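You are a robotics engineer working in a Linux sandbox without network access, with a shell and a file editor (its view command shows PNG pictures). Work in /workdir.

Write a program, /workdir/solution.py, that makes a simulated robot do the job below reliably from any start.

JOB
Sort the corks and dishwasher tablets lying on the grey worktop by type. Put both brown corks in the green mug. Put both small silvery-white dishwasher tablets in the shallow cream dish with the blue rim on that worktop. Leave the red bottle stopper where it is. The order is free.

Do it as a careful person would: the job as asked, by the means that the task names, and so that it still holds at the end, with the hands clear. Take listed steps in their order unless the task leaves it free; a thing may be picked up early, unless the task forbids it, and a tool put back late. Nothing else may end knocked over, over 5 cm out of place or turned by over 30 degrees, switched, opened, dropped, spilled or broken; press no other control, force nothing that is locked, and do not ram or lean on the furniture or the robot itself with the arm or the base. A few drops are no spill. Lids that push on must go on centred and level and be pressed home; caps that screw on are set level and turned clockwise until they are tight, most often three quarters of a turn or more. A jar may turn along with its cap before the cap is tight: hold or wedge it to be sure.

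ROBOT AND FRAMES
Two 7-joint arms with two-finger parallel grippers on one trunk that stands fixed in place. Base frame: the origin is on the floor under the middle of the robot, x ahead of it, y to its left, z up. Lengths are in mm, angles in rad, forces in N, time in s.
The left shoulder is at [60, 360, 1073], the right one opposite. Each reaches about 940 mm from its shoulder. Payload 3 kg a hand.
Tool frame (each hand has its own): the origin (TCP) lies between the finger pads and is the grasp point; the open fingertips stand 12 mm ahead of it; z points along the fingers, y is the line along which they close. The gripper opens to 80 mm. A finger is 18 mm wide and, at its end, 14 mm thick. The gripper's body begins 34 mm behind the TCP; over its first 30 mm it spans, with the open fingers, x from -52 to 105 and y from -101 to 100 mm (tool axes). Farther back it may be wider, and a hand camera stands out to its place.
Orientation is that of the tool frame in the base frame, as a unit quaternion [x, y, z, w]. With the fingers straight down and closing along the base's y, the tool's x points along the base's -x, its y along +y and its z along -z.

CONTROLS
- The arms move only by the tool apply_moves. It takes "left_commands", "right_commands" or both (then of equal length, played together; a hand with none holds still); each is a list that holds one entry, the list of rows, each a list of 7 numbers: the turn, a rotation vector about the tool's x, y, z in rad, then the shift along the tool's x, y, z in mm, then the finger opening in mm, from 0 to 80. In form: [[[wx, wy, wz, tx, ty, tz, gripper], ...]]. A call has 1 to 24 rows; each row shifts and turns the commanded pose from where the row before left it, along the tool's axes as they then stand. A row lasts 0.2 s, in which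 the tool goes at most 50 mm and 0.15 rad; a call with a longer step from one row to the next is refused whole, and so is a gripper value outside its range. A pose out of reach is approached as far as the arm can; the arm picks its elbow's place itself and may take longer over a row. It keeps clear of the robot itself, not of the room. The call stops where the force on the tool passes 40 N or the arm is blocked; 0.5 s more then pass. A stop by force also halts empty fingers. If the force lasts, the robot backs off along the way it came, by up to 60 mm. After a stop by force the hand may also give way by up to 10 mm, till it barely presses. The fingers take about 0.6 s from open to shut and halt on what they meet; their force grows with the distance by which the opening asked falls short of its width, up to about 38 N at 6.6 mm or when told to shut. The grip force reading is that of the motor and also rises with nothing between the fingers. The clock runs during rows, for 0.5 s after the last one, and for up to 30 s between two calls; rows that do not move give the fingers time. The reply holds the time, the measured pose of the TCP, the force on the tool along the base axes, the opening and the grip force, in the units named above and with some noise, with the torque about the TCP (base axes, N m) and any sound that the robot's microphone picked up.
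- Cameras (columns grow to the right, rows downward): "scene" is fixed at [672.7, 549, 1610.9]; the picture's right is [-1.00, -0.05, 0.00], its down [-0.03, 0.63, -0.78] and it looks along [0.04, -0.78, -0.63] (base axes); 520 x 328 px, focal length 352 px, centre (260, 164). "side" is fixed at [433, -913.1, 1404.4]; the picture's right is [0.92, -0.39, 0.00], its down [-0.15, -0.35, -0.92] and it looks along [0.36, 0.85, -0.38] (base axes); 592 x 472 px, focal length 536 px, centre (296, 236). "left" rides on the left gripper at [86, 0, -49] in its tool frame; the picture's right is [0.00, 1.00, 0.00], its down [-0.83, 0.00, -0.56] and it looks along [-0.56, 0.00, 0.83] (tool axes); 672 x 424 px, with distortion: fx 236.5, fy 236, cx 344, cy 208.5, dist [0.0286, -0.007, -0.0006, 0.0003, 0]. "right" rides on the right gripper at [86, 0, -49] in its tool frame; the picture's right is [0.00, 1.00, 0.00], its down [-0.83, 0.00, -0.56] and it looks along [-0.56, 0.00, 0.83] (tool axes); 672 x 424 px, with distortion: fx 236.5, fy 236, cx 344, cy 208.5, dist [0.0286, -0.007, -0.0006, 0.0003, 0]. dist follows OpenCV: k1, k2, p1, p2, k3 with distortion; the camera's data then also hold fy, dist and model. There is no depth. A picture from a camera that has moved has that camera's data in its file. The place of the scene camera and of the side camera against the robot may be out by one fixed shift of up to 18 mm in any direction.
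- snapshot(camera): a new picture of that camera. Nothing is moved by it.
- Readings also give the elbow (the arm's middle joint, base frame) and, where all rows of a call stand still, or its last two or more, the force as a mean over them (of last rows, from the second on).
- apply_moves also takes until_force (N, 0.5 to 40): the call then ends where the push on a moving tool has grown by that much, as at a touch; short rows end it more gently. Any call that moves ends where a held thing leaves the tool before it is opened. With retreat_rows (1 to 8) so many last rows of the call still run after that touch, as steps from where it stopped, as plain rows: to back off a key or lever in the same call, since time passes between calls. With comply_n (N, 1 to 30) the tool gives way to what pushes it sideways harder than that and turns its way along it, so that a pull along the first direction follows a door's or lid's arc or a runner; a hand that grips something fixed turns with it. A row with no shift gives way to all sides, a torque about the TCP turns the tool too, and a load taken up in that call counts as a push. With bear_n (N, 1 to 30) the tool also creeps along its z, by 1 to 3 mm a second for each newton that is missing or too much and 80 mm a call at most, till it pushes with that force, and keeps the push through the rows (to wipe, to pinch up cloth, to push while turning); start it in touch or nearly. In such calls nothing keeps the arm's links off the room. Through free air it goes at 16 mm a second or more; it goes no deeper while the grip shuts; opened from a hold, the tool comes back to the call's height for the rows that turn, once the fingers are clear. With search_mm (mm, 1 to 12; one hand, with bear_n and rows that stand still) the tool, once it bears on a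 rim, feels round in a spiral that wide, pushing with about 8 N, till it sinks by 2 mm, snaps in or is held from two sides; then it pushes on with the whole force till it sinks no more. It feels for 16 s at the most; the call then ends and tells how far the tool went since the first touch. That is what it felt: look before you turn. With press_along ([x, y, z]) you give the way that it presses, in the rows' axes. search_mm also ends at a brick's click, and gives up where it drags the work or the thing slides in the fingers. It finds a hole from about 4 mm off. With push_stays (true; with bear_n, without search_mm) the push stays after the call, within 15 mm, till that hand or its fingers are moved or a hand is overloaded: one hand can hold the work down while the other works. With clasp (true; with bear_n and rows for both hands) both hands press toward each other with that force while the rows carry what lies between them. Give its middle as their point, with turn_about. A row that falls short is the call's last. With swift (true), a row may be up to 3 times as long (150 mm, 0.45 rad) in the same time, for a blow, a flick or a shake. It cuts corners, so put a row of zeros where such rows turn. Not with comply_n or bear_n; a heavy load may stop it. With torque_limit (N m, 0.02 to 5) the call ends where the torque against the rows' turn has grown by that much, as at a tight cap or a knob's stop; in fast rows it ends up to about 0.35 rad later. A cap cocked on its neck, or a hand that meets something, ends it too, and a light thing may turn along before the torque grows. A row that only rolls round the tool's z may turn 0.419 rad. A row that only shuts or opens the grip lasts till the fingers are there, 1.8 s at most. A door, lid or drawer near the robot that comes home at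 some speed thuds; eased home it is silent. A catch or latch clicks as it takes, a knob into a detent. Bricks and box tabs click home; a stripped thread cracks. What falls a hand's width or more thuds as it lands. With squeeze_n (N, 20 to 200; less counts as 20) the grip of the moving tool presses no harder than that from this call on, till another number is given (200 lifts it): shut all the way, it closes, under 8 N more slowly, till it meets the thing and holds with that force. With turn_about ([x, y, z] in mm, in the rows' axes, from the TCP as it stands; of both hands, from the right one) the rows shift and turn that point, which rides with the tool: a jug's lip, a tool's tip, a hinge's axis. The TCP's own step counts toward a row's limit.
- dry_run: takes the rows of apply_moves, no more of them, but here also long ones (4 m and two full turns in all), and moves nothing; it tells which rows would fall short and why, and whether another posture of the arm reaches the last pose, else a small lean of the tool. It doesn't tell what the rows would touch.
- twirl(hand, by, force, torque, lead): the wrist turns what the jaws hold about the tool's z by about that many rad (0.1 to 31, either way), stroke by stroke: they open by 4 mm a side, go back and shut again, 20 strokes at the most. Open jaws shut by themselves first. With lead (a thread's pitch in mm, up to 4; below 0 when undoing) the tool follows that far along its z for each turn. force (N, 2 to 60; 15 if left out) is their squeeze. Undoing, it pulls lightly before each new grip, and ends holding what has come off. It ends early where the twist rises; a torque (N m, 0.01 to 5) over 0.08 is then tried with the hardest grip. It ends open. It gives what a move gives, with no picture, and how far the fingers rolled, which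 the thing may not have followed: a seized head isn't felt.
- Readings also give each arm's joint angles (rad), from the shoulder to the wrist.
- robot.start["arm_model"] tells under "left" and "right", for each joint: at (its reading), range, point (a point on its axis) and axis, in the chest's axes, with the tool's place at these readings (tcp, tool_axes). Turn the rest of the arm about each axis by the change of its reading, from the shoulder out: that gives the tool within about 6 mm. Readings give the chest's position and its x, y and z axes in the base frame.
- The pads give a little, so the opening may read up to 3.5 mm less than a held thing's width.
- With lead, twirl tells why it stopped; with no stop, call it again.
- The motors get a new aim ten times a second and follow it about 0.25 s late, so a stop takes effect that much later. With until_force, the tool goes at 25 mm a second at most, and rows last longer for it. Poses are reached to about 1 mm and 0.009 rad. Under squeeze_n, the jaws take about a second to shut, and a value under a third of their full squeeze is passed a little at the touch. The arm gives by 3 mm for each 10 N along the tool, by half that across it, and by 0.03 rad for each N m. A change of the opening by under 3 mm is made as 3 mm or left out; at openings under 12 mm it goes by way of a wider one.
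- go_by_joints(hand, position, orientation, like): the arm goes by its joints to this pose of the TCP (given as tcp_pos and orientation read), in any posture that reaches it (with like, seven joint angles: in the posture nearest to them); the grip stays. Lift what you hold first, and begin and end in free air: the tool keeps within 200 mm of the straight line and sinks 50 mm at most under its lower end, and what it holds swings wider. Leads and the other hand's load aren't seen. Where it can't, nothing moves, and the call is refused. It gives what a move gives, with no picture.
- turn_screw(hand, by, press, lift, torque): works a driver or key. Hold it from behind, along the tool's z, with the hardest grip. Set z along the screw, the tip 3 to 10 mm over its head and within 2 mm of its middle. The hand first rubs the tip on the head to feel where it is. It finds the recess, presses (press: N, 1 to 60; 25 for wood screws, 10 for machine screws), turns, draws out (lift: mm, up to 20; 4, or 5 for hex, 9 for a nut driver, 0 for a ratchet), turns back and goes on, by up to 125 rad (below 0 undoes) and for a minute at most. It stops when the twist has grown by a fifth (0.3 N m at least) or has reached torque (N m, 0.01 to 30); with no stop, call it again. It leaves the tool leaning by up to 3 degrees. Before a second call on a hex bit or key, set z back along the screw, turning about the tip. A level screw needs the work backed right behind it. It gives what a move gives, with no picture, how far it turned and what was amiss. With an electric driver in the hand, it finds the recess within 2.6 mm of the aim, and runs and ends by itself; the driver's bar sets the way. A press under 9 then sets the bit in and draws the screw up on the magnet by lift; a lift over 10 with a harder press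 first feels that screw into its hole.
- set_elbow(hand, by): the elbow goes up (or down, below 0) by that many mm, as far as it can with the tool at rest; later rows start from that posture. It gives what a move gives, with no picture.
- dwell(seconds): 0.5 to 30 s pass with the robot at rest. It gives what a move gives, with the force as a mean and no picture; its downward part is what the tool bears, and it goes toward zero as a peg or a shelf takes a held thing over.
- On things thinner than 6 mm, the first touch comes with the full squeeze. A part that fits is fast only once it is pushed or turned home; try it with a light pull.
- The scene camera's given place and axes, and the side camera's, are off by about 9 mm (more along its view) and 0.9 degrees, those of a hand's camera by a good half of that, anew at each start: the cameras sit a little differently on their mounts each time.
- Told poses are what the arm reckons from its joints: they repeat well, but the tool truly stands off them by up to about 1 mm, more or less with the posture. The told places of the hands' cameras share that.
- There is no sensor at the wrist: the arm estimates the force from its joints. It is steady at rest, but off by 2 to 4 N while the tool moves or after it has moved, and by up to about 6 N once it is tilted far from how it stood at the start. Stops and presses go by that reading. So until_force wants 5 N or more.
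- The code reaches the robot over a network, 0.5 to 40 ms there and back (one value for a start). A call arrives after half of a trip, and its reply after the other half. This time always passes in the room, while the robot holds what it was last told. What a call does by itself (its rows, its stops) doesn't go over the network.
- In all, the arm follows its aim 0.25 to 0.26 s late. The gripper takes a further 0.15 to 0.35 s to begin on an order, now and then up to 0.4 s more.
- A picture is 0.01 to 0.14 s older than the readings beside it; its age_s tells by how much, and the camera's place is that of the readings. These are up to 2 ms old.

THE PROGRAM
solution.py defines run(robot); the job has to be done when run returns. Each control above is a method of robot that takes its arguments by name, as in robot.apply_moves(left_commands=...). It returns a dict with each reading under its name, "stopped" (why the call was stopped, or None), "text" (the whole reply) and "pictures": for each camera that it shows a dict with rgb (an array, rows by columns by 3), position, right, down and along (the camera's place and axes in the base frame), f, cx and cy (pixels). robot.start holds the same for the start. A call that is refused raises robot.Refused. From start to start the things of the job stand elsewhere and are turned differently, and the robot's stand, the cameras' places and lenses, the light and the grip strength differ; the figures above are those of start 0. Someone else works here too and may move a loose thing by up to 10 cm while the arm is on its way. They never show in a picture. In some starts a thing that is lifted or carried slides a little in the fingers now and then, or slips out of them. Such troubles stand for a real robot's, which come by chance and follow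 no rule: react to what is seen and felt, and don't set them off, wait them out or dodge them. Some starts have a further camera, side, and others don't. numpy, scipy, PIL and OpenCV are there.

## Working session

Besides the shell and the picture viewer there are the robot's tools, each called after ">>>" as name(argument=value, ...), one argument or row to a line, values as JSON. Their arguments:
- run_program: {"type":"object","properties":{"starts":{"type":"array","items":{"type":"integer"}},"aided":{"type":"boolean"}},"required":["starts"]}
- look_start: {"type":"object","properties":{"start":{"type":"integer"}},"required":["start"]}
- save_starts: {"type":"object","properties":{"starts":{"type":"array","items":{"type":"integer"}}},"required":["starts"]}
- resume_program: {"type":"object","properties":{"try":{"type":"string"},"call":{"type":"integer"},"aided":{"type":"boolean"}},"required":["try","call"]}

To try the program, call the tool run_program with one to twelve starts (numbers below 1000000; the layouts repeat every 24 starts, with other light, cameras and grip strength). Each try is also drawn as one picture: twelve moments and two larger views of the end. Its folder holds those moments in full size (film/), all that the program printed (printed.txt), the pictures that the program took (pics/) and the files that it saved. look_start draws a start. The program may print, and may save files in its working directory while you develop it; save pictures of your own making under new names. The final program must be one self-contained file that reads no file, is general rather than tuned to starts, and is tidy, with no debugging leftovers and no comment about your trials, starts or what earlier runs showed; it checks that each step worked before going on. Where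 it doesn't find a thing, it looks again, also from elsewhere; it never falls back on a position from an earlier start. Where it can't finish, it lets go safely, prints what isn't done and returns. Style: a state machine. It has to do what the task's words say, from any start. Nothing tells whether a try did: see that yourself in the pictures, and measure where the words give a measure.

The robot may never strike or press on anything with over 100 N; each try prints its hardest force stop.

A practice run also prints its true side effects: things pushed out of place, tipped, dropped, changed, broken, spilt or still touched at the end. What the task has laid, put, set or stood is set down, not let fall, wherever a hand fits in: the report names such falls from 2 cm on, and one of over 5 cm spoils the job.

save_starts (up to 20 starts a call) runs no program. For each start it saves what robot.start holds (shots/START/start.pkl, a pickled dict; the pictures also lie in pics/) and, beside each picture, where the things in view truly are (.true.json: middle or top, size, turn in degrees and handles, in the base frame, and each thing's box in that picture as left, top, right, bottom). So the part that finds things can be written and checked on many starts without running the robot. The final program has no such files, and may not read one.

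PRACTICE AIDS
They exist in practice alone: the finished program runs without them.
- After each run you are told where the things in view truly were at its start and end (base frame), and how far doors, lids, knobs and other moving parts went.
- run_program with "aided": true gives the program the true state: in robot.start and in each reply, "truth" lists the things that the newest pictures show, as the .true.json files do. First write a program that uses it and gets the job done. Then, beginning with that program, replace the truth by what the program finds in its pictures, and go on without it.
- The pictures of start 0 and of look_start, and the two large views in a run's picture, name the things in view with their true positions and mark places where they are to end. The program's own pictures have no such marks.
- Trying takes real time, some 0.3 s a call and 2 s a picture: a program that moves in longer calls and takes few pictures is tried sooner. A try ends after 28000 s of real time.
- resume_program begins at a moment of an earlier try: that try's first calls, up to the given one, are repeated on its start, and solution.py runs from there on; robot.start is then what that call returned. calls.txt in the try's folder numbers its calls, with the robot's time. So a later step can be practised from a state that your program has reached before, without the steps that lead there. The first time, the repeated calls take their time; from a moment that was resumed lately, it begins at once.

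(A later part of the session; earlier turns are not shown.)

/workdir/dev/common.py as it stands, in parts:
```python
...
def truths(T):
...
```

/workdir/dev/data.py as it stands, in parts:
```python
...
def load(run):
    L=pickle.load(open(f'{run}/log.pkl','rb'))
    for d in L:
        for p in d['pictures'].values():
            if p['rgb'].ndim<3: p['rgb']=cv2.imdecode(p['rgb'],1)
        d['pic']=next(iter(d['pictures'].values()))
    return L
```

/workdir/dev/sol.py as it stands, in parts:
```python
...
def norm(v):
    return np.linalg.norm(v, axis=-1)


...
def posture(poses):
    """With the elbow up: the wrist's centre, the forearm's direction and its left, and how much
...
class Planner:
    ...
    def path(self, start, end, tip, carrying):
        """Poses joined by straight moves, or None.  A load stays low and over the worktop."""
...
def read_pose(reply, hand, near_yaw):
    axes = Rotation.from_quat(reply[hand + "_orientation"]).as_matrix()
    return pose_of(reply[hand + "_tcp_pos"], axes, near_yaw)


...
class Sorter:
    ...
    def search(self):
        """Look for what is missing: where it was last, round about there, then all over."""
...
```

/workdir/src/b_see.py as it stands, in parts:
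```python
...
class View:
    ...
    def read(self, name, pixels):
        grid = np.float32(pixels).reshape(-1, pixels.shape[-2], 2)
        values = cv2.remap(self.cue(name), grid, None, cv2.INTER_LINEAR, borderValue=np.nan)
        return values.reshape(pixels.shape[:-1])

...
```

>>> run_program(
  starts=[2404,7212,12014,24015,48016,96018,120019,240020,360021,480022,720023],
)

```text
start 2404: the program ran to its end; ended at 195 s after 98 calls; force stops 0; side effects: none; picture: runs/010_start2404/film.png
truly, at the start (base frame, mm): cork middle [638.0, -150.0, 902.0], turned -90.0 degrees; mug middle [956.0, -373.0, 942.0], turned -70.0 degrees; cork middle [728.0, -330.0, 902.0], turned -90.0 degrees; dishwasher detergent tablet middle [726.0, -36.0, 897.0], turned -9.0 degrees; dishwasher tablet dish middle [689.0, 81.0, 902.0], turned 93.0 degrees; dishwasher detergent tablet middle [746.0, -176.0, 897.0], turned -133.0 degrees; bottle stopper middle [932.0, -249.0, 909.0], turned 36.0 degrees; tea towel middle [796.0, -507.0, 1126.0], its own corners [[759.0, -553.0, 891.0], [701.0, -553.0, 951.0], [793.0, -503.0, 1495.0], [761.0, -441.0, 1111.0]], 8% lying open
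truly, at the end (base frame, mm): cork middle [961.0, -354.0, 912.0], turned -109.0 degrees; mug middle [956.0, -373.0, 942.0], turned -70.0 degrees; cork middle [951.0, -373.0, 921.0], turned -67.0 degrees; dishwasher detergent tablet middle [669.0, 84.0, 901.0], turned -10.0 degrees; dishwasher tablet dish middle [689.0, 81.0, 902.0], turned 93.0 degrees; dishwasher detergent tablet middle [705.0, 76.0, 901.0], turned 169.0 degrees; bottle stopper middle [932.0, -249.0, 909.0], turned 36.0 degrees; tea towel middle [796.0, -507.0, 1126.0], its own corners [[759.0, -553.0, 891.0], [701.0, -553.0, 951.0], [793.0, -503.0, 1495.0], [761.0, -441.0, 1111.0]], 8% lying open; kitchen roll middle [850.0, -165.0, 1002.0], turned -90.0 degrees
truly, parts that move: lamp button slides from 0 (shut) to 4 (open) mm: -0 at the start, -0 to -0 on the way, -0 at the end; cutlery drawer slides from 0 (shut) to 359 (open) mm: 0 at the start, 0 to 0 on the way, 0 at the end; utensil drawer slides from 0 (shut) to 359 (open) mm: 0 at the start, 0 to 0 on the way, 0 at the end; oven temperature dial turns from 0 (shut) to 260 (open) degrees: 0 at the start, 0 to 0 on the way, 0 at the end
su ch ap gr ca re ch ch ap gr ca re ch ch ap gr ca re ch ch ap gr ca re ch ch re ch re

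start 7212: the program ran to its end; ended at 188 s after 97 calls; force stops 0; side effects: none; picture: runs/010_start7212/film.png
truly, at the start (base frame, mm): cork middle [638.0, -150.0, 902.0], turned -90.0 degrees; mug middle [956.0, -373.0, 942.0], turned -70.0 degrees; cork middle [728.0, -330.0, 902.0], turned -90.0 degrees; dishwasher detergent tablet middle [784.0, 26.0, 897.0], turned 87.0 degrees; dishwasher tablet dish middle [673.0, 59.0, 902.0], turned 12.0 degrees; dishwasher detergent tablet middle [723.0, -185.0, 897.0], turned 48.0 degrees; bottle stopper middle [925.0, -250.0, 909.0], turned -90.0 degrees; tea towel middle [796.0, -507.0, 1126.0], its own corners [[759.0, -553.0, 891.0], [701.0, -553.0, 951.0], [793.0, -503.0, 1495.0], [761.0, -441.0, 1111.0]], 8% lying open; kitchen roll middle [850.0, -165.0, 1002.0], turned -90.0 degrees
truly, at the end (base frame, mm): cork middle [960.0, -351.0, 912.0], turned -109.0 degrees; mug middle [956.0, -373.0, 942.0], turned -70.0 degrees; cork middle [952.0, -373.0, 920.0], turned -56.0 degrees; dishwasher detergent tablet middle [663.0, 53.0, 901.0], turned 131.0 degrees; dishwasher tablet dish middle [672.0, 60.0, 902.0], turned 11.0 degrees; dishwasher detergent tablet middle [684.0, 75.0, 901.0], turned 50.0 degrees; bottle stopper middle [925.0, -250.0, 909.0], turned -90.0 degrees; tea towel middle [796.0, -507.0, 1126.0], its own corners [[759.0, -553.0, 891.0], [701.0, -553.0, 951.0], [793.0, -503.0, 1495.0], [761.0, -441.0, 1111.0]], 8% lying open; kitchen roll middle [850.0, -165.0, 1002.0], turned -90.0 degrees
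truly, parts that move: lamp button slides from 0 (shut) to 4 (open) mm: -0 at the start, -0 to -0 on the way, -0 at the end; cutlery drawer slides from 0 (shut) to 359 (open) mm: 0 at the start, 0 to 0 on the way, 0 at the end; utensil drawer slides from 0 (shut) to 359 (open) mm: 0 at the start, 0 to 0 on the way, 0 at the end; oven temperature dial turns from 0 (shut) to 260 (open) degrees: 0 at the start, 0 to 0 on the way, 0 at the end
su ch ap gr ca re ch ch ap gr ca re ch ch ap gr ca re ch ch ap gr ca re ch ch re ch re

start 12014: the program ran to its end; ended at 257 s after 115 calls; force stops 0; side effects: none; picture: runs/010_start12014/film.png
truly, at the start (base frame, mm): cork middle [638.0, -150.0, 902.0], turned -90.0 degrees; mug middle [956.0, -373.0, 942.0], turned -70.0 degrees; cork middle [728.0, -330.0, 902.0], turned -90.0 degrees; dishwasher detergent tablet middle [688.0, -93.0, 897.0], turned -123.0 degrees; dishwasher tablet dish middle [692.0, 78.0, 902.0], turned -133.0 degrees; dishwasher detergent tablet middle [794.0, -261.0, 897.0], turned -76.0 degrees; bottle stopper middle [925.0, -250.0, 909.0], turned -90.0 degrees; tea towel middle [796.0, -507.0, 1126.0], its own corners [[759.0, -553.0, 891.0], [701.0, -553.0, 951.0], [793.0, -503.0, 1495.0], [761.0, -441.0, 1111.0]], 8% lying open; battery table lamp middle [909.0, 75.0, 1036.0], turned -90.0 degrees; lamp button middle [865.0, 75.0, 908.0], slid to -0.0 (shut 0.0, open 4.0); kitchen roll middle [850.0, -165.0, 1002.0], turned -90.0 degrees
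truly, at the end (base frame, mm): cork middle [959.0, -348.0, 912.0], turned -98.0 degrees; mug middle [956.0, -373.0, 942.0], turned -70.0 degrees; cork middle [949.0, -371.0, 916.0], turned -81.0 degrees; dishwasher detergent tablet middle [679.0, 61.0, 903.0], turned -128.0 degrees; dishwasher tablet dish middle [692.0, 78.0, 902.0], turned -133.0 degrees; dishwasher detergent tablet middle [703.0, 91.0, 901.0], turned -132.0 degrees; bottle stopper middle [925.0, -250.0, 909.0], turned -90.0 degrees; tea towel middle [796.0, -507.0, 1126.0], its own corners [[759.0, -553.0, 891.0], [701.0, -553.0, 951.0], [793.0, -503.0, 1495.0], [761.0, -441.0, 1111.0]], 8% lying open; kitchen roll middle [850.0, -165.0, 1002.0], turned -90.0 degrees
truly, parts that move: lamp button slides from 0 (shut) to 4 (open) mm: -0 at the start, -0 to -0 on the way, -0 at the end; cutlery drawer slides from 0 (shut) to 359 (open) mm: 0 at the start, 0 to 0 on the way, 0 at the end; utensil drawer slides from 0 (shut) to 359 (open) mm: 0 at the start, 0 to 0 on the way, 0 at the end; oven temperature dial turns from 0 (shut) to 260 (open) degrees: 0 at the start, 0 to 0 on the way, 0 at the end
Trouble in step carry: the arm did not arrive
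su ch ap gr ca PUT ch ap gr ca re ch ch ap gr ca re ch ch ap gr ca re ch ch ap gr ca re ch ch re ch re

start 24015: the program ran to its end; ended at 189 s after 96 calls; force stops 0; side effects: none; picture: runs/010_start24015/film.png
truly, at the start (base frame, mm): cork middle [638.0, -150.0, 902.0], turned -90.0 degrees; mug middle [956.0, -373.0, 942.0], turned -70.0 degrees; cork middle [728.0, -330.0, 902.0], turned -90.0 degrees; dishwasher detergent tablet middle [680.0, -57.0, 897.0], turned 18.0 degrees; dishwasher tablet dish middle [739.0, 77.0, 902.0], turned -5.0 degrees; dishwasher detergent tablet middle [665.0, -244.0, 897.0], turned -139.0 degrees; bottle stopper middle [925.0, -250.0, 909.0], turned -90.0 degrees; tea towel middle [796.0, -507.0, 1126.0], its own corners [[759.0, -553.0, 891.0], [701.0, -553.0, 951.0], [793.0, -503.0, 1495.0], [761.0, -441.0, 1111.0]], 8% lying open
truly, at the end (base frame, mm): cork middle [961.0, -346.0, 912.0], turned -124.0 degrees; mug middle [956.0, -373.0, 942.0], turned -70.0 degrees; cork middle [946.0, -370.0, 916.0], turned -68.0 degrees; dishwasher detergent tablet middle [724.0, 67.0, 901.0], turned -148.0 degrees; dishwasher tablet dish middle [739.0, 77.0, 902.0], turned -5.0 degrees; dishwasher detergent tablet middle [761.0, 91.0, 905.0], turned -159.0 degrees; bottle stopper middle [925.0, -250.0, 909.0], turned -90.0 degrees; tea towel middle [796.0, -507.0, 1126.0], its own corners [[759.0, -553.0, 891.0], [701.0, -553.0, 951.0], [793.0, -503.0, 1495.0], [761.0, -441.0, 1111.0]], 8% lying open; kitchen roll middle [850.0, -165.0, 1002.0], turned -90.0 degrees
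truly, parts that move: lamp button slides from 0 (shut) to 4 (open) mm: -0 at the start, -0 to -0 on the way, -0 at the end; cutlery drawer slides from 0 (shut) to 359 (open) mm: 0 at the start, 0 to 0 on the way, 0 at the end; utensil drawer slides from 0 (shut) to 359 (open) mm: 0 at the start, 0 to 0 on the way, 0 at the end; oven temperature dial turns from 0 (shut) to 260 (open) degrees: 0 at the start, 0 to 0 on the way, 0 at the end
su ch ap gr ca re ch ch ap gr ca re ch ch ap gr ca re ch ch ap gr ca re ch ch re ch re

start 48016: the program ran to its end; ended at 220 s after 105 calls; force stops 0; side effects: none; picture: runs/010_start48016/film.png
truly, at the start (base frame, mm): cork middle [638.0, -200.0, 902.0], turned -90.0 degrees; mug middle [956.0, -423.0, 942.0], turned -70.0 degrees; cork middle [728.0, -380.0, 902.0], turned -90.0 degrees; dishwasher detergent tablet middle [693.0, -93.0, 897.0], turned -10.0 degrees; dishwasher tablet dish middle [730.0, 20.0, 902.0], turned -90.0 degrees; dishwasher detergent tablet middle [721.0, -311.0, 897.0], turned -102.0 degrees; bottle stopper middle [912.0, -307.0, 909.0], turned 147.0 degrees
truly, at the end (base frame, mm): cork middle [961.0, -397.0, 912.0], turned -124.0 degrees; mug middle [956.0, -423.0, 942.0], turned -70.0 degrees; cork middle [946.0, -421.0, 917.0], turned -109.0 degrees; dishwasher detergent tablet middle [716.0, 33.0, 901.0], turned -43.0 degrees; dishwasher tablet dish middle [730.0, 20.0, 902.0], turned -90.0 degrees; dishwasher detergent tablet middle [744.0, 9.0, 901.0], turned 152.0 degrees; bottle stopper middle [912.0, -307.0, 909.0], turned 147.0 degrees; kitchen roll middle [850.0, -215.0, 1002.0], turned -90.0 degrees; tea towel middle [796.0, -557.0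, 1126.0], its own corners [[759.0, -603.0, 891.0], [701.0, -603.0, 951.0], [793.0, -553.0, 1495.0], [761.0, -491.0, 1111.0]], 8% lying open
truly, parts that move: lamp button slides from 0 (shut) to 4 (open) mm: -0 at the start, -0 to -0 on the way, -0 at the end; cutlery drawer slides from 0 (shut) to 359 (open) mm: 0 at the start, 0 to 0 on the way, 0 at the end; utensil drawer slides from 0 (shut) to 359 (open) mm: 0 at the start, 0 to 0 on the way, 0 at the end; oven temperature dial turns from 0 (shut) to 260 (open) degrees: 0 at the start, 0 to 0 on the way, 0 at the end
su ch ap gr ca re ch ch ap gr ca re ch ch ap gr ca re ch ch ap gr ca re ch ch re ch re

start 96018: the program ran to its end; ended at 201 s after 100 calls; force stops 0; side effects: none; picture: runs/010_start96018/film.png
truly, at the start (base frame, mm): cork middle [638.0, -200.0, 902.0], turned -90.0 degrees; mug middle [956.0, -423.0, 942.0], turned -70.0 degrees; cork middle [728.0, -380.0, 902.0], turned -90.0 degrees; dishwasher detergent tablet middle [660.0, -103.0, 897.0], turned 71.0 degrees; dishwasher tablet dish middle [693.0, 15.0, 902.0], turned -123.0 degrees; dishwasher detergent tablet middle [741.0, -260.0, 897.0], turned -57.0 degrees; bottle stopper middle [930.0, -319.0, 909.0], turned 90.0 degrees; tea towel middle [796.0, -557.0, 1126.0], its own corners [[759.0, -603.0, 891.0], [701.0, -603.0, 951.0], [793.0, -553.0, 1495.0], [761.0, -491.0, 1111.0]], 8% lying open
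truly, at the end (base frame, mm): cork middle [961.0, -400.0, 912.0], turned -120.0 degrees; mug middle [956.0, -423.0, 942.0], turned -70.0 degrees; cork middle [952.0, -423.0, 921.0], turned -64.0 degrees; dishwasher detergent tablet middle [685.0, 1.0, 901.0], turned 62.0 degrees; dishwasher tablet dish middle [693.0, 15.0, 902.0], turned -123.0 degrees; dishwasher detergent tablet middle [709.0, 25.0, 901.0], turned -50.0 degrees; bottle stopper middle [930.0, -319.0, 909.0], turned 90.0 degrees; kitchen roll middle [850.0, -215.0, 1002.0], turned -90.0 degrees; tea towel middle [796.0, -557.0, 1126.0], its own corners [[759.0, -603.0, 891.0], [701.0, -603.0, 951.0], [793.0, -553.0, 1495.0], [761.0, -491.0, 1111.0]], 8% lying open
truly, parts that move: lamp button slides from 0 (shut) to 4 (open) mm: -0 at the start, -0 to -0 on the way, -0 at the end; cutlery drawer slides from 0 (shut) to 359 (open) mm: 0 at the start, 0 to 0 on the way, 0 at the end; utensil drawer slides from 0 (shut) to 359 (open) mm: 0 at the start, 0 to 0 on the way, 0 at the end; oven temperature dial turns from 0 (shut) to 260 (open) degrees: 0 at the start, 0 to 0 on the way, 0 at the end
su ch ap gr ca re ch ch ap gr ca re ch ch ap gr ca re ch ch ap gr ca re ch ch re ch re

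start 120019: the program ran to its end; ended at 194 s after 96 calls; force stops 0; side effects: none; picture: runs/010_start120019/film.png
truly, at the start (base frame, mm): cork middle [638.0, -150.0, 902.0], turned -90.0 degrees; mug middle [956.0, -373.0, 942.0], turned -70.0 degrees; cork middle [728.0, -330.0, 902.0], turned -90.0 degrees; dishwasher detergent tablet middle [715.0, -26.0, 897.0], turned 163.0 degrees; dishwasher tablet dish middle [709.0, 91.0, 902.0], turned 153.0 degrees; dishwasher detergent tablet middle [657.0, -229.0, 897.0], turned -98.0 degrees; bottle stopper middle [909.0, -248.0, 909.0], turned -96.0 degrees; tea towel middle [796.0, -507.0, 1126.0], its own corners [[759.0, -553.0, 891.0], [701.0, -553.0, 951.0], [793.0, -503.0, 1495.0], [761.0, -441.0, 1111.0]], 8% lying open; battery table lamp middle [909.0, 75.0, 1036.0], turned -90.0 degrees; kitchen roll middle [850.0, -165.0, 1002.0], turned -90.0 degrees; lamp button middle [865.0, 75.0, 908.0], slid to -0.0 (shut 0.0, open 4.0)
truly, at the end (base frame, mm): cork middle [961.0, -349.0, 912.0], turned -120.0 degrees; mug middle [956.0, -373.0, 942.0], turned -70.0 degrees; cork middle [951.0, -373.0, 921.0], turned -61.0 degrees; dishwasher detergent tablet middle [690.0, 96.0, 901.0], turned 162.0 degrees; dishwasher tablet dish middle [709.0, 91.0, 902.0], turned 152.0 degrees; dishwasher detergent tablet middle [724.0, 84.0, 901.0], turned 159.0 degrees; bottle stopper middle [909.0, -248.0, 909.0], turned -95.0 degrees; tea towel middle [796.0, -507.0, 1126.0], its own corners [[759.0, -553.0, 891.0], [701.0, -553.0, 951.0], [793.0, -503.0, 1495.0], [761.0, -441.0, 1111.0]], 8% lying open; kitchen roll middle [850.0, -165.0, 1002.0], turned -90.0 degrees
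truly, parts that move: lamp button slides from 0 (shut) to 4 (open) mm: -0 at the start, -0 to -0 on the way, -0 at the end; cutlery drawer slides from 0 (shut) to 359 (open) mm: 0 at the start, 0 to 0 on the way, 0 at the end; utensil drawer slides from 0 (shut) to 359 (open) mm: 0 at the start, 0 to 0 on the way, 0 at the end; oven temperature dial turns from 0 (shut) to 260 (open) degrees: 0 at the start, 0 to 0 on the way, 0 at the end
su ch ap gr ca re ch ch ap gr ca re ch ch ap gr ca re ch ch ap gr ca re ch ch re ch re

start 240020: the program ran to its end; ended at 194 s after 97 calls; force stops 0; side effects: none; picture: runs/010_start240020/film.png
truly, at the start (base frame, mm): cork middle [638.0, -150.0, 902.0], turned -90.0 degrees; mug middle [956.0, -373.0, 942.0], turned -70.0 degrees; cork middle [728.0, -330.0, 902.0], turned -90.0 degrees; dishwasher detergent tablet middle [660.0, -78.0, 897.0], turned 138.0 degrees; dishwasher tablet dish middle [735.0, 86.0, 902.0], turned 31.0 degrees; dishwasher detergent tablet middle [723.0, -189.0, 897.0], turned -117.0 degrees; bottle stopper middle [925.0, -250.0, 909.0], turned -90.0 degrees; tea towel middle [796.0, -507.0, 1126.0], its own corners [[759.0, -553.0, 891.0], [701.0, -553.0, 951.0], [793.0, -503.0, 1495.0], [761.0, -441.0, 1111.0]], 8% lying open
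truly, at the end (base frame, mm): cork middle [960.0, -350.0, 912.0], turned -114.0 degrees; mug middle [956.0, -373.0, 942.0], turned -70.0 degrees; cork middle [951.0, -372.0, 920.0], turned -59.0 degrees; dishwasher detergent tablet middle [723.0, 72.0, 901.0], turned 40.0 degrees; dishwasher tablet dish middle [733.0, 88.0, 902.0], turned 31.0 degrees; dishwasher detergent tablet middle [718.0, 103.0, 901.0], turned -140.0 degrees; bottle stopper middle [925.0, -250.0, 909.0], turned -90.0 degrees; tea towel middle [796.0, -507.0, 1126.0], its own corners [[759.0, -553.0, 891.0], [701.0, -553.0, 951.0], [793.0, -503.0, 1495.0], [761.0, -441.0, 1111.0]], 8% lying open; kitchen roll middle [850.0, -165.0, 1002.0], turned -90.0 degrees
truly, parts that move: lamp button slides from 0 (shut) to 4 (open) mm: -0 at the start, -0 to -0 on the way, -0 at the end; cutlery drawer slides from 0 (shut) to 359 (open) mm: 0 at the start, 0 to 0 on the way, 0 at the end; utensil drawer slides from 0 (shut) to 359 (open) mm: 0 at the start, 0 to 0 on the way, 0 at the end; oven temperature dial turns from 0 (shut) to 260 (open) degrees: 0 at the start, 0 to 0 on the way, 0 at the end
su ch ap gr ca re ch ch ap gr ca re ch ch ap gr ca re ch ch ap gr ca re ch ch re ch re

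start 360021: the program ran to its end; ended at 206 s after 102 calls; force stops 0; side effects: none; picture: runs/010_start360021/film.png
truly, at the start (base frame, mm): cork middle [638.0, -150.0, 902.0], turned -90.0 degrees; mug middle [956.0, -373.0, 942.0], turned -70.0 degrees; cork middle [728.0, -330.0, 902.0], turned -90.0 degrees; dishwasher detergent tablet middle [680.0, -57.0, 897.0], turned 120.0 degrees; dishwasher tablet dish middle [720.0, 64.0, 902.0], turned 49.0 degrees; dishwasher detergent tablet middle [735.0, -286.0, 897.0], turned 7.0 degrees; bottle stopper middle [925.0, -250.0, 909.0], turned -90.0 degrees; tea towel middle [796.0, -507.0, 1126.0], its own corners [[759.0, -553.0, 891.0], [701.0, -553.0, 951.0], [793.0, -503.0, 1495.0], [761.0, -441.0, 1111.0]], 8% lying open
truly, at the end (base frame, mm): cork middle [961.0, -353.0, 912.0], turned -108.0 degrees; mug middle [956.0, -373.0, 942.0], turned -70.0 degrees; cork middle [950.0, -373.0, 921.0], turned -32.0 degrees; dishwasher detergent tablet middle [707.0, 79.0, 901.0], turned 127.0 degrees; dishwasher tablet dish middle [720.0, 63.0, 902.0], turned 49.0 degrees; dishwasher detergent tablet middle [731.0, 57.0, 901.0], turned -121.0 degrees; bottle stopper middle [925.0, -250.0, 909.0], turned -90.0 degrees; tea towel middle [796.0, -507.0, 1126.0], its own corners [[759.0, -553.0, 891.0], [701.0, -553.0, 951.0], [793.0, -503.0, 1495.0], [761.0, -441.0, 1111.0]], 8% lying open; kitchen roll middle [850.0, -165.0, 1002.0], turned -90.0 degrees
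truly, parts that move: lamp button slides from 0 (shut) to 4 (open) mm: -0 at the start, -0 to -0 on the way, -0 at the end; cutlery drawer slides from 0 (shut) to 359 (open) mm: 0 at the start, 0 to 0 on the way, 0 at the end; utensil drawer slides from 0 (shut) to 359 (open) mm: 0 at the start, 0 to 0 on the way, 0 at the end; oven temperature dial turns from 0 (shut) to 260 (open) degrees: 0 at the start, 0 to 0 on the way, 0 at the end
su ch ap gr ca re ch ch ap gr ca re ch ch ap gr ca re ch ch ap gr ca re ch ch re ch re

start 480022: the program ran to its end; ended at 195 s after 94 calls; force stops 0; side effects: none; picture: runs/010_start480022/film.png
truly, at the start (base frame, mm): cork middle [638.0, -150.0, 902.0], turned -90.0 degrees; mug middle [956.0, -373.0, 942.0], turned -70.0 degrees; cork middle [728.0, -330.0, 902.0], turned -90.0 degrees; dishwasher detergent tablet middle [675.0, -89.0, 897.0], turned 45.0 degrees; dishwasher tablet dish middle [695.0, 52.0, 902.0], turned 67.0 degrees; dishwasher detergent tablet middle [661.0, -306.0, 897.0], turned 150.0 degrees; bottle stopper middle [925.0, -250.0, 909.0], turned -90.0 degrees
truly, at the end (base frame, mm): cork middle [961.0, -351.0, 912.0], turned -116.0 degrees; mug middle [956.0, -373.0, 942.0], turned -70.0 degrees; cork middle [953.0, -373.0, 922.0], turned -66.0 degrees; dishwasher detergent tablet middle [680.0, 63.0, 901.0], turned 146.0 degrees; dishwasher tablet dish middle [695.0, 52.0, 902.0], turned 67.0 degrees; dishwasher detergent tablet middle [710.0, 41.0, 901.0], turned 147.0 degrees; bottle stopper middle [925.0, -250.0, 909.0], turned -90.0 degrees; tea towel middle [796.0, -507.0, 1126.0], its own corners [[759.0, -553.0, 891.0], [701.0, -553.0, 951.0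], [793.0, -503.0, 1495.0], [761.0, -441.0, 1111.0]], 8% lying open; kitchen roll middle [850.0, -165.0, 1002.0], turned -90.0 degrees
truly, parts that move: lamp button slides from 0 (shut) to 4 (open) mm: -0 at the start, -0 to -0 on the way, -0 at the end; cutlery drawer slides from 0 (shut) to 359 (open) mm: 0 at the start, 0 to 0 on the way, 0 at the end; utensil drawer slides from 0 (shut) to 359 (open) mm: 0 at the start, 0 to 0 on the way, 0 at the end; oven temperature dial turns from 0 (shut) to 260 (open) degrees: 0 at the start, 0 to 0 on the way, 0 at the end
su ch ap gr ca re ch ch ap gr ca re ch ch ap gr ca re ch ch ap gr ca re ch ch re ch re

start 720023: the program ran to its end; ended at 192 s after 99 calls; force stops 0; side effects: none; picture: runs/010_start720023/film.png
truly, at the start (base frame, mm): cork middle [638.0, -150.0, 902.0], turned -90.0 degrees; mug middle [956.0, -373.0, 942.0], turned -70.0 degrees; cork middle [728.0, -330.0, 902.0], turned -90.0 degrees; dishwasher detergent tablet middle [762.0, -38.0, 897.0], turned -99.0 degrees; dishwasher tablet dish middle [683.0, 78.0, 902.0], turned 0.0 degrees; dishwasher detergent tablet middle [695.0, -193.0, 897.0], turned -63.0 degrees; bottle stopper middle [925.0, -250.0, 909.0], turned -90.0 degrees; tea towel middle [796.0, -507.0, 1126.0], its own corners [[759.0, -553.0, 891.0], [701.0, -553.0, 951.0], [793.0, -503.0, 1495.0], [761.0, -441.0, 1111.0]], 8% lying open; battery table lamp middle [909.0, 75.0, 1036.0], turned -90.0 degrees; kitchen roll middle [850.0, -165.0, 1002.0], turned -90.0 degrees
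truly, at the end (base frame, mm): cork middle [961.0, -351.0, 912.0], turned -116.0 degrees; mug middle [956.0, -373.0, 942.0], turned -70.0 degrees; cork middle [950.0, -372.0, 920.0], turned -74.0 degrees; dishwasher detergent tablet middle [700.0, 73.0, 901.0], turned -104.0 degrees; dishwasher tablet dish middle [683.0, 78.0, 902.0], turned 0.0 degrees; dishwasher detergent tablet middle [671.0, 93.0, 901.0], turned -55.0 degrees; bottle stopper middle [925.0, -250.0, 909.0], turned -90.0 degrees; tea towel middle [796.0, -507.0, 1126.0], its own corners [[759.0, -553.0, 891.0], [701.0, -553.0, 951.0], [793.0, -503.0, 1495.0], [761.0, -441.0, 1111.0]], 8% lying open; kitchen roll middle [850.0, -165.0, 1002.0], turned -90.0 degrees
truly, parts that move: lamp button slides from 0 (shut) to 4 (open) mm: -0 at the start, -0 to -0 on the way, -0 at the end; cutlery drawer slides from 0 (shut) to 359 (open) mm: 0 at the start, 0 to 0 on the way, 0 at the end; utensil drawer slides from 0 (shut) to 359 (open) mm: 0 at the start, 0 to 0 on the way, 0 at the end
su ch ap gr ca re ch ch ap gr ca re ch ch ap gr ca re ch ch ap gr ca re ch ch re ch re
```

```bash
cd /workdir && grep -n -A22 '>> grasp' runs/010_start12014/trace.txt | head -60 | cut -c1-330; grep -l STOP runs/00[89]_*/trace.txt runs/010_*/trace.txt
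```

```text
36:>> grasp
37-    #30 t=45.1 n=2 [ 611 -152  979  180   15    0] w 42.2 0.0 F [0.3, 1.2, -0.8] elb [180.9, -326.0, 1374.0]  
38-    #31 t=49.7 n=20 [ 631 -151  906  180   15    0] w 42.2 0.0 F [1.4, 0.2, 1.1] elb [238.1, -325.1, 1345.1]  
39-    #32 t=52.0 n=4 [ 631 -151  906  180   15    0] w 22.6 25.3 F [1.5, 0.2, 1.0] elb [238.1, -325.1, 1345.1]  
40-    #33 t=54.0 n=7 [ 610 -152  979  180   15    0] w 22.6 25.4 F [0.9, 0.3, -0.8] elb [183.1, -329.2, 1373.9]  
41-  -> CARRY cpu 0.2 {'cork': 0, 'tablet': 0} target cork[ 638.6 -151.4  890.5]/0/h24/0.70 pick [ 630 -151  907  180   15    0] 1 
42->> carry
43-    #34 t=59.5 n=6 [ 658 -172  962  197   19  -10] w 22.6 25.7 F [0.3, 1.3, 0.3] elb [222.1, -326.2, 1354.0]  
44-    #35 t=63.6 n=17 [ 743 -354  967  -85   35  -26] w 22.6 25.4 F [0.9, -0.4, -0.3] elb [256.9, -420.1, 1326.9]  
45-    #36 t=67.5 n=16 [ 658 -172  962  197   19  -10] w 22.6 25.1 F [0.6, 0.1, 0.7] elb [243.0, -376.9, 1343.1]  
46->> put_back
47-    #37 t=69.2 n=6 [ 610 -151  979  180   15    0] w 22.6 25.5 F [0.7, 0.2, 0.7] elb [200.0, -370.9, 1367.9]  
48-    #38 t=73.8 n=20 [ 630 -151  907  180   15    0] w 22.6 25.4 F [-0.4, 0.5, 1.1] elb [258.2, -384.0, 1332.1]  
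49-    #39 t=75.5 n=4 [ 630 -151  907  180   15    0] w 41.4 0.1 F [-0.4, 0.6, 1.2] elb [258.2, -384.0, 1332.1]  
50-    #40 t=77.2 n=6 [ 610 -151  980  180   15    0] w 41.4 0.2 F [0.3, 0.1, -1.5] elb [200.1, -370.0, 1368.0]  
51-  -> CHOOSE cpu 0.0 {'cork': 0, 'tablet': 0} cork[ 725.4 -330.8  887.6]/0/h24/0.65 tablet[ 791.2 -262.4  890.9]/-78/h15/0.89 mug[ 945.3 -355.7  893.6]/0/h95/0.76 dish[690.6  76.7 890. ]/0/h23/0.75 stopper[ 918.3 -252.6  895.6]/0/h30/0.49 tablet[687.3 -95.  890.5]/56/h15/0.94 cork[ 638.6 -151.4  890.5]/0/h24/0.70  
52->> choose
53-  -> APPROACH cpu 0.7 {'cork': 0, 'tablet': 0} target cork[ 638.6 -151.4  890.5]/0/h24/0.70 pick [ 630 -151  907  180   15    0] 1 
54->> approach
55-    snap 14
56-  -> GRASP cpu 0.2 {'cork': 0, 'tablet': 0} cork[ 725.4 -330.8  887.6]/0/h24/0.65 tablet[ 791.2 -262.4  890.9]/-78/h15/0.89 mug[ 945.3 -355.7  893.6]/0/h95/0.76 dish[690.6  76.7 890. ]/0/h23/0.75 stopper[ 918.3 -252.6  895.6]/0/h30/0.49 cork[ 637.8 -151.6  890.5]/0/h24/0.69 tablet[687.6 -94.7 890.5]/56/h15/0.94  
57:>> grasp
58-    #42 t=82.9 n=20 [ 630 -151  908  180   16    0] w 41.4 0.0 F [0.5, -0.3, 0.8] elb [257.0, -382.0, 1333.1]  
59-    #43 t=85.2 n=4 [ 630 -151  908  180   16    0] w 22.6 21.5 F [0.4, -0.2, 0.8] elb [257.0, -382.0, 1333.1]  
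60-    #44 t=87.0 n=6 [ 610 -152  979  180   15    0] w 22.6 21.5 F [0.7, -0.3, 0.1] elb [199.0, -369.0, 1368.2]  
61-  -> CARRY cpu 0.2 {'cork': 0, 'tablet': 0} target cork[ 637.8 -151.6  890.5]/0/h24/0.69 pick [ 629 -152  907  180   15    0] 1 
62->> carry
63-    #45 t=91.8 n=4 [ 651 -190  964  175   17  -12] w 22.6 25.5 F [1.0, 1.3, 0.5] elb [232.0, -372.1, 1350.1]  
64-    #46 t=97.2 n=24 [ 786 -285  990   53   21   19] w 22.6 25.1 F [1.1, 1.3, 0.0] elb [282.1, -426.8, 1303.1]  
65-    #47 t=102.1 n=22 [ 933 -353 1030  166   34   -6] w 22.6 25.1 F [0.1, 0.1, 0.0] elb [359.0, -406.0, 1196.1]  
66-    snap 15
67-  -> RELEASE cpu 3.6 {'cork': 0, 'tablet': 0} cork[ 725.4 -330.8  887.6]/0/h24/0.65 tablet[ 791.2 -262.4  890.9]/-78/h15/0.89 dish[690.6  76.7 890. ]/0/h23/0.75 stopper[ 918.3 -252.6  895.6]/0/h30/0.49 tablet[687.6 -94.7 890.5]/56/h15/0.94 mug[ 949.7 -356.1  897.6]/0/h95/0.81  
68->> release
69-    #49 t=107.0 n=3 [ 946 -353 1030  176   36   -6] w 22.6 25.3 F [0.6, -0.5, 0.8] elb [367.1, -399.1, 1176.9]  
70-    #50 t=108.0 n=2 [ 946 -354 1032  181   35   -6] w 22.6 25.6 F [0.7, -0.1, 0.4] elb [368.0, -398.0, 1174.1]  
71-    #51 t=109.1 n=3 [ 937 -357 1035  189   36   -7] w 22.6 25.1 F [1.9, 0.2, 0.0] elb [359.1, -409.0, 1193.9]  
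72-    #52 t=111.5 n=9 [ 942 -359 1006  189   36   -6] w 22.6 25.1 F [0.5, 0.0, 0.8] elb [364.9, -409.2, 1177.9]  
73-    #53 t=113.0 n=4 [ 942 -359 1006  189   36   -6] w 31.4 0.1 F [0.4, 0.1, 0.9] elb [364.9, -409.2, 1177.9]  {'heard': 'thud'}
74-    #54 t=114.2 n=3 [ 936 -357 1035  188   36   -7] w 31.4 0.2 F [1.2, 0.1, 0.1] elb [359.1, -408.0, 1196.0]  
75-  -> CHECK cpu 3.8 {'cork': 0, 'tablet': 0}  
76->> check
77-    #55 t=116.1 n=4 [ 936 -357 1035  188   36   -7] w 79.9 0.0 F [1.2, 0.0, 0.1] elb [359.1, -407.9, 1194.8]  
78-    snap 16
79-  -> CHOOSE cpu 0.0 {'cork': 1, 'tablet': 0} cork[ 725.4 -330.8  887.6]/0/h24/0.65 tablet[ 791.2 -262.4  890.9]/-78/h15/0.89 dish[690.6  76.7 890. ]/0/h23/0.75 stopper[ 918.3 -252.6  895.6]/0/h30/0.49 tablet[687.6 -94.7 890.5]/56/h15/0.94 mug[ 950.5 -354.9  896.3]/0/h95/0.78  
--
89:>> grasp
90-    #62 t=133.7 n=2 [687 -93 980  58   0   0] w 40.3 0.1 F [-0.4, -0.2, 1.0] elb [285.9, -322.9, 1305.8]  
91-    #63 t=138.3 n=20 [687 -94 905  58   0   0] w 40.3 0.0 F [-0.1, 1.1, 1.1] elb [308.8, -323.1, 1281.1]  
92-    #64 t=140.6 n=4 [686 -93 906  58   0   0] w 21.5 21.4 F [0.1, 0.9, 1.3] elb [307.8, -323.1, 1281.9]  
93-    #65 t=142.3 n=6 [687 -94 981  58   0   0] w 21.5 22.3 F [1.0, 0.9, 0.1] elb [286.9, -325.0, 1305.0]  
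94-  -> CARRY cpu 0.2 {'cork': 1, 'tablet': 0} target tablet[686.8 -93.2 890.5]/58/h15/0.93 pick [687 -93 905  58   0   0] 0 
95->> carry
96-    #66 t=144.6 n=7 [681  59 982  62   0   0] w 21.5 21.7 F [0.7, -0.6, 0.1] elb [315.9, -248.1, 1243.2]  
97-    snap 18
98-  -> RELEASE cpu 0.3 {'cork': 1, 'tablet': 0} cork[ 725.4 -330.8  887.6]/0/h24/0.65 tablet[ 791.2 -262.4  890.9]/-78/h15/0.89 stopper[ 918.3 -252.6  895.6]/0/h30/0.49 mug[ 950.5 -354.9  896.3]/0/h95/0.78 dish[689.7  76.2 890.2]/0/h23/0.86  
99->> release
100-    #68 t=146.2 n=3 [677  60 983  52   0   0] w 21.5 22.1 F [1.3, -0.1, 0.1] elb [312.0, -245.8, 1246.9]  
101-    #69 t=150.5 n=19 [678  59 914  52   0   0] w 21.5 22.6 F [0.1, 1.9, 3.3] elb [326.0, -246.0, 1225.0]  
102-    #70 t=152.2 n=4 [678  59 913  52   0   0] w 29.2 0.0 F [-0.3, 1.7, 1.1] elb [326.0, -247.0, 1225.0]  
103-    #71 t=154.0 n=6 [677  60 984  52   0  -1] w 29.2 0.0 F [1.7, 1.3, 0.6] elb [312.7, -245.9, 1245.1]  
runs/009_start37/trace.txt
runs/010_start720023/trace.txt
runs/010_start96018/trace.txt
```

```bash
cd /workdir && cat > dev/w.py <<'E'
import pickle,sys,glob
for r in sys.argv[1:]:
    C=pickle.load(open(r+'/calls.pkl','rb')); out=[];cur=[]
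    for tag,k,o in C:
        if 'right_commands' not in k: continue
        if k['right_commands'][0][-1][6]==0: cur.append((o['right_width'],o['right_grip_force']))
        elif cur: out.append(cur); cur=[]
    print(r[5:], ' | '.join(f"{c[0][0]:.1f} {min(w for w,f in c[1:] or c):.1f}-{max(w for w,f in c[1:] or c):.1f} F{c[-1][1]:.0f}" for c in out))
    s={l for t,k,o in C for l in o['text'].split('\n') if any(w in l.lower() for w in('sound','hear','thud','slid','slip'))}
    if s: print('   ',s)
E
python dev/w.py runs/009_* runs/010_*
```

```text
009_start29 22.5 22.5-22.5 F22 | 21.5 21.5-21.5 F22 | 21.5 21.5-21.5 F22 | 22.5 22.5-22.5 F22
009_start31 21.6 21.6-21.6 F22 | 21.3 21.3-21.3 F20 | 22.4 22.4-22.4 F22 | 22.7 22.7-22.7 F20
    {'heard: thud'}
009_start32 21.4 21.4-21.4 F24 | 22.4 22.4-22.4 F24 | 22.7 22.7-22.7 F24 | 33.3 33.3-33.3 F24
    {'heard: thud'}
009_start35 22.6 22.3-22.6 F27 | 22.6 22.6-22.6 F27 | 33.3 33.3-33.3 F27 | 33.3 33.1-33.3 F27
    {'heard: thud'}
009_start37 22.6 22.6-22.6 F22 | 22.6 22.6-22.6 F22 | 21.3 21.3-21.3 F22 | 33.3 33.3-33.3 F22
    {'heard: thud'}
009_start41 22.5 22.3-22.3 F25 | 33.4 33.4-33.4 F25 | 23.0 23.0-23.0 F23 | 21.4 21.4-21.4 F24
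    {'heard: thud'}
010_start120019 21.2 21.2-21.2 F21 | 22.6 22.6-22.6 F22 | 21.5 21.5-21.5 F21 | 22.6 22.6-22.6 F21
    {'heard: thud'}
010_start12014 22.6 22.6-22.6 F25 | 22.6 22.6-22.6 F25 | 21.5 21.5-21.5 F23 | 22.6 22.6-22.6 F26 | 21.5 21.5-21.5 F25
    {'heard: thud'}
010_start240020 21.3 21.3-21.3 F24 | 22.6 22.6-22.6 F24 | 22.6 22.5-22.5 F21 | 21.3 21.3-21.3 F21
    {'heard: thud'}
010_start24015 21.4 21.4-21.4 F23 | 21.4 21.4-21.4 F21 | 22.4 22.4-22.4 F20 | 22.4 22.4-22.4 F20
010_start2404 21.2 21.2-21.2 F22 | 22.7 22.7-22.7 F21 | 22.7 22.7-22.7 F22 | 21.2 21.2-21.2 F23
    {'heard: thud'}
010_start360021 22.7 22.7-22.7 F22 | 21.3 21.3-21.3 F22 | 33.5 33.5-33.5 F22 | 22.7 22.4-22.7 F22
    {'heard: thud'}
010_start480022 21.5 21.5-21.5 F23 | 22.6 22.6-22.6 F22 | 21.5 21.5-21.5 F22 | 22.6 22.6-22.6 F22
    {'heard: thud'}
010_start48016 21.4 21.4-21.4 F19 | 21.4 21.4-21.4 F22 | 22.6 22.5-22.6 F20 | 22.6 22.6-22.6 F21
    {'heard: thud'}
010_start720023 22.6 22.6-22.6 F22 | 21.5 21.5-21.5 F21 | 22.6 22.6-22.6 F21 | 33.6 33.6-33.6 F22
    {'heard: thud'}
010_start7212 22.6 22.6-22.6 F26 | 22.6 22.6-22.6 F22 | 21.4 21.4-21.4 F24 | 33.5 33.5-33.5 F22
    {'heard: thud'}
010_start96018 22.6 22.5-22.6 F24 | 21.4 21.3-21.4 F24 | 33.4 33.4-33.4 F24 | 22.6 22.4-22.6 F24
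```

```bash
cd /workdir && grep -h STOP runs/009_start37/trace.txt runs/010_start720023/trace.txt runs/010_start96018/trace.txt | cut -c1-260; cat > dev/j.py <<'E'
import pickle,sys,glob
sys.path.insert(0,'dev')
from sol import *
np.set_printoptions(precision=2,suppress=True,linewidth=200)
C=pickle.load(open('runs/010_start12014/calls.pkl','rb'))
for tag,k,o in C[19:24]:
    p=read_pose(o,'right',3.5); w,f,l,sp=posture(p)
    print(tag,p[:3],np.degrees(p[3:]),o['right_joint angles'],sp)
print(C[20][2]['text'][-500:])
S=pickle.load(open('shots/0/start.pkl','rb'))
m=S['arm_model']['right']
print([j['range'] for j in m['joints']] if 'joints' in m else m)
E
python dev/j.py
```

```text
    #87 t=182.8 n=19 [726  94 927  -9  15  -2] w 33.3 21.6 F [1.2, -0.6, 0.6] elb [287.0, -163.9, 1203.0] STOP stopped in row 18 (right hand): the force on the tool changed by as much as was asked; the commanded pose now lies on the row's line, as far along as
    #87 t=173.0 n=19 [698  74 924 167  14  -3] w 33.6 21.8 F [1.3, -2.1, 2.4] elb [301.0, -215.1, 1239.0] STOP stopped in row 17 (right hand): the force on the tool changed by as much as was asked; the commanded pose now lies on the row's line, as far along as
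    #69 t=136.3 n=19 [704  23 924  38   7   4] w 33.4 24.1 F [0.5, -0.6, 0.8] elb [273.9, -195.1, 1256.0] STOP stopped in row 18 (right hand): the force on the tool changed by as much as was asked; the commanded pose now lies on the row's line, as far along as
carry [ 657.6 -172.2  961.7] [197.33  19.1   -9.8 ] [0.068, 0.283, 0.278, 2.073, -0.616, 0.618, -2.641] 9.873802085629228
carry [ 743.1 -353.7  967.3] [274.63  35.13 -26.01] [-0.543, 0.463, 0.651, 1.951, -1.482, 0.672, -3.637] 7.350475325971291
carry [ 658.1 -172.3  962.5] [197.2   18.66 -10.11] [-0.429, 0.394, 0.82, 2.039, -0.873, 0.75, -2.492] 10.252741498619402
put_back [ 610.4 -151.1  979. ] [180.12  15.06   0.25] [-0.581, 0.25, 0.965, 2.203, -0.524, 0.604, -2.395] 8.707607363803218
put_back [ 629.8 -151.3  907.3] [180.12  15.06   0.25] [-0.41, 0.449, 0.764, 2.138, -0.784, 0.536, -2.224] 5.205143428201053
nt: [-0.07, 0.21, -0.05]
right_width: 22.6
right_grip_force: 25.4
right_joint angles: [-0.543, 0.463, 0.651, 1.951, -1.482, 0.672, -3.637]
right_elbow: [256.9, -420.1, 1326.9]
right hand out of reach, approached as far as the arm can: row 16 (row 16: joint 7 at its end (1 is at the shoulder); short by 11.0 mm and 0.07 rad)
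right joints allow a turn about the tool's z of: [5.585, 0.0]
chest position: [-0.0, 0.2, 1072.8]
chest axes: [[1.0, -0.0001, 0.0], [0.0001, 1.0, -0.0001], [0.0, 0.0001, 1.0]]
{'at': [0.05725, -0.42045, -0.01344, 2.16334, -0.00454, 1.39958, 0.04398], 'range': [[-2.86234, 2.86234], [-1.72788, 1.72788], [-2.86234, 2.86234], [0.10472, 3.03687], [-2.86234, 2.86234], [-0.57596, 3.12414], [-3.64774, 2.07694]], 'point': [[60.0, -360.0, 0.0], [60.0, -360.0, 0.0], [-68.8, -367.4, 288.5], [6.5, -364.2, 322.1], [398.5, -346.6, 337.7], [398.5, -346.6, 337.7], [486.4, -342.5, 230.6]], 'axis': [[0.0, 0.0, 1.0], [-0.0572, 0.9984, 0.0], [-0.4075, -0.0234, 0.9129], [-0.045, 0.999, 0.0055], [0.9842, 0.0453, -0.1713], [-0.0458, 0.999, 0.0009], [-0.0008, 0.0009, -1.0]], 'slides': [False, False, False, False, False, False, False], 'tcp': [486.3, -342.4, 130.6], 'tool_axes': [[-1.0, -0.0019, 0.0008], [-0.0019, 1.0, 0.0009], [-0.0008, 0.0009, -1.0]]}
```

```bash
cd /workdir && ls shots/0 shots/0/pics; cat dev/data.py; cat > dev/acc.py <<'E'
import sys,re,json,glob; sys.path.insert(0,'dev')
from common import *
def truth_of(n):
    T={}
    for f in glob.glob(f'shots/{n%24}/pics/*.true.json'):
        d=json.load(open(f)); d=d['things'] if isinstance(d,dict) else d
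        for t in d: T[(t['name'],tuple(t['centre']))]=t
    return truths(T.values())
if __name__=='__main__':
  for r in sys.argv[1:]:
    n=int(r.split('start')[1]); T=truth_of(n); s=open(r+'/trace.txt').read().split('\n'); out=[]
    sv=[l for l in s if 'level' in l][0]
    for k,v,sc in re.findall(r'(cork|tablet|mug|dish)\[([^\]]*)\]/-?\d+/h\d+/([\d.]+)',sv):
        p=np.array(v.split(),float); out.append(f"{k[0]}{min(norm(t.foot[:2]-p[:2]) for t in T if t.kind==k):.0f}/{sc[1:]}")
    out.append('|')
    for l in s:
        m=re.search(r'-> CARRY.*target (\w+)\[([^\]]*)\]/-?\d+/h\d+/([\d.]+)',l)
        if m:
            p=np.array(m[2].split(),float); out.append(f"{m[1][0]}{min(norm(t.foot[:2]-p[:2]) for t in T if t.kind==m[1]):.1f}/{m[3][1:]}")
    print(n,' '.join(out),re.search(r'level \S+',sv)[0])
E
python dev/acc.py runs/009_* runs/010_*
```

```text
shots/0:
pics
start.pkl

shots/0/pics:
000_left.json
000_left.png
000_left.true.json
000_right.json
000_right.png
000_right.true.json
000_scene.json
000_scene.png
000_scene.true.json
000_side.json
000_side.png
000_side.true.json
import pickle, cv2, numpy as np, glob
def load(run):
    L=pickle.load(open(f'{run}/log.pkl','rb'))
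    for d in L:
        for p in d['pictures'].values():
            if p['rgb'].ndim<3: p['rgb']=cv2.imdecode(p['rgb'],1)
        d['pic']=next(iter(d['pictures'].values()))
    return L
29 c2/.66 c1/.66 t1/.91 t1/.91 m2/.77 d1/.76 | c0.4/.72 t0.6/.93 t0.6/.92 c0.6/.71 level 889.9
31 c2/.62 c0/.62 t1/.90 t0/.89 m4/.74 d1/.69 | t1.2/.93 t0.8/.92 c1.1/.69 c0.7/.70 level 891.4
32 c3/.61 c2/.60 t2/.89 t2/.88 m5/.75 d2/.65 | t0.9/.91 c0.4/.67 c0.6/.69 t0.6/.90 level 891.3
35 c3/.61 c2/.59 t3/.90 t2/.89 m3/.73 d2/.64 | c1.2/.69 c1.3/.69 t0.6/.92 t1.6/.91 level 891.0
37 c1/.64 c0/.63 t0/.91 t1/.90 m2/.75 d1/.72 | c0.8/.68 c1.1/.69 t0.6/.91 t0.7/.91 level 890.5
41 c2/.63 c1/.62 t2/.91 t2/.90 m3/.75 d2/.71 | c0.2/.69 t1.5/.92 c0.3/.70 t1.5/.91 level 891.6
120019 c2/.64 c1/.64 t1/.93 t1/.91 m2/.78 d2/.75 | t0.8/.92 c0.2/.71 t0.4/.94 c0.1/.71 level 890.7
12014 c3/.65 c2/.63 t2/.92 t3/.89 m4/.76 d2/.75 | c1.5/.70 c1.6/.69 t1.2/.93 c0.6/.69 t2.9/.93 level 890.5
240020 c2/.62 c0/.60 t1/.90 t1/.90 m4/.74 d1/.64 | t0.2/.91 c0.5/.67 c0.2/.68 t0.4/.91 level 890.5
24015 c2/.63 c2/.62 t1/.90 t2/.90 m3/.75 d2/.68 | t0.3/.91 t1.3/.92 c0.8/.69 c0.9/.71 level 891.1
2404 c1/.65 c1/.63 t1/.92 t1/.90 m2/.74 d1/.74 | t0.7/.92 c0.5/.71 c0.6/.72 t1.6/.92 level 891.1
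360021 c2/.63 c1/.63 t1/.92 t1/.90 m3/.76 d2/.72 | c0.8/.70 t0.8/.92 t0.8/.92 c0.6/.70 level 890.7
480022 c2/.63 c1/.62 t2/.91 t2/.90 m3/.75 d2/.71 | t1.8/.92 c1.6/.70 t1.6/.92 c1.9/.71 level 890.6
48016 c2/.63 c2/.61 t2/.91 t2/.91 m2/.76 d1/.69 | t1.1/.92 t1.0/.93 c1.7/.67 c1.6/.70 level 888.4
720023 c3/.63 c1/.62 t2/.91 t2/.89 m4/.77 d2/.71 | c1.6/.69 t1.3/.93 c0.9/.68 t1.2/.91 level 889.9
7212 c1/.64 c1/.62 t1/.92 t1/.90 m2/.74 d1/.72 | c0.9/.69 c0.7/.70 t0.7/.92 t0.7/.92 level 889.2
96018 c2/.64 c1/.62 t1/.92 t1/.91 m4/.74 d1/.73 | c0.7/.70 t0.3/.93 t0.5/.92 c0.8/.71 level 889.9
```

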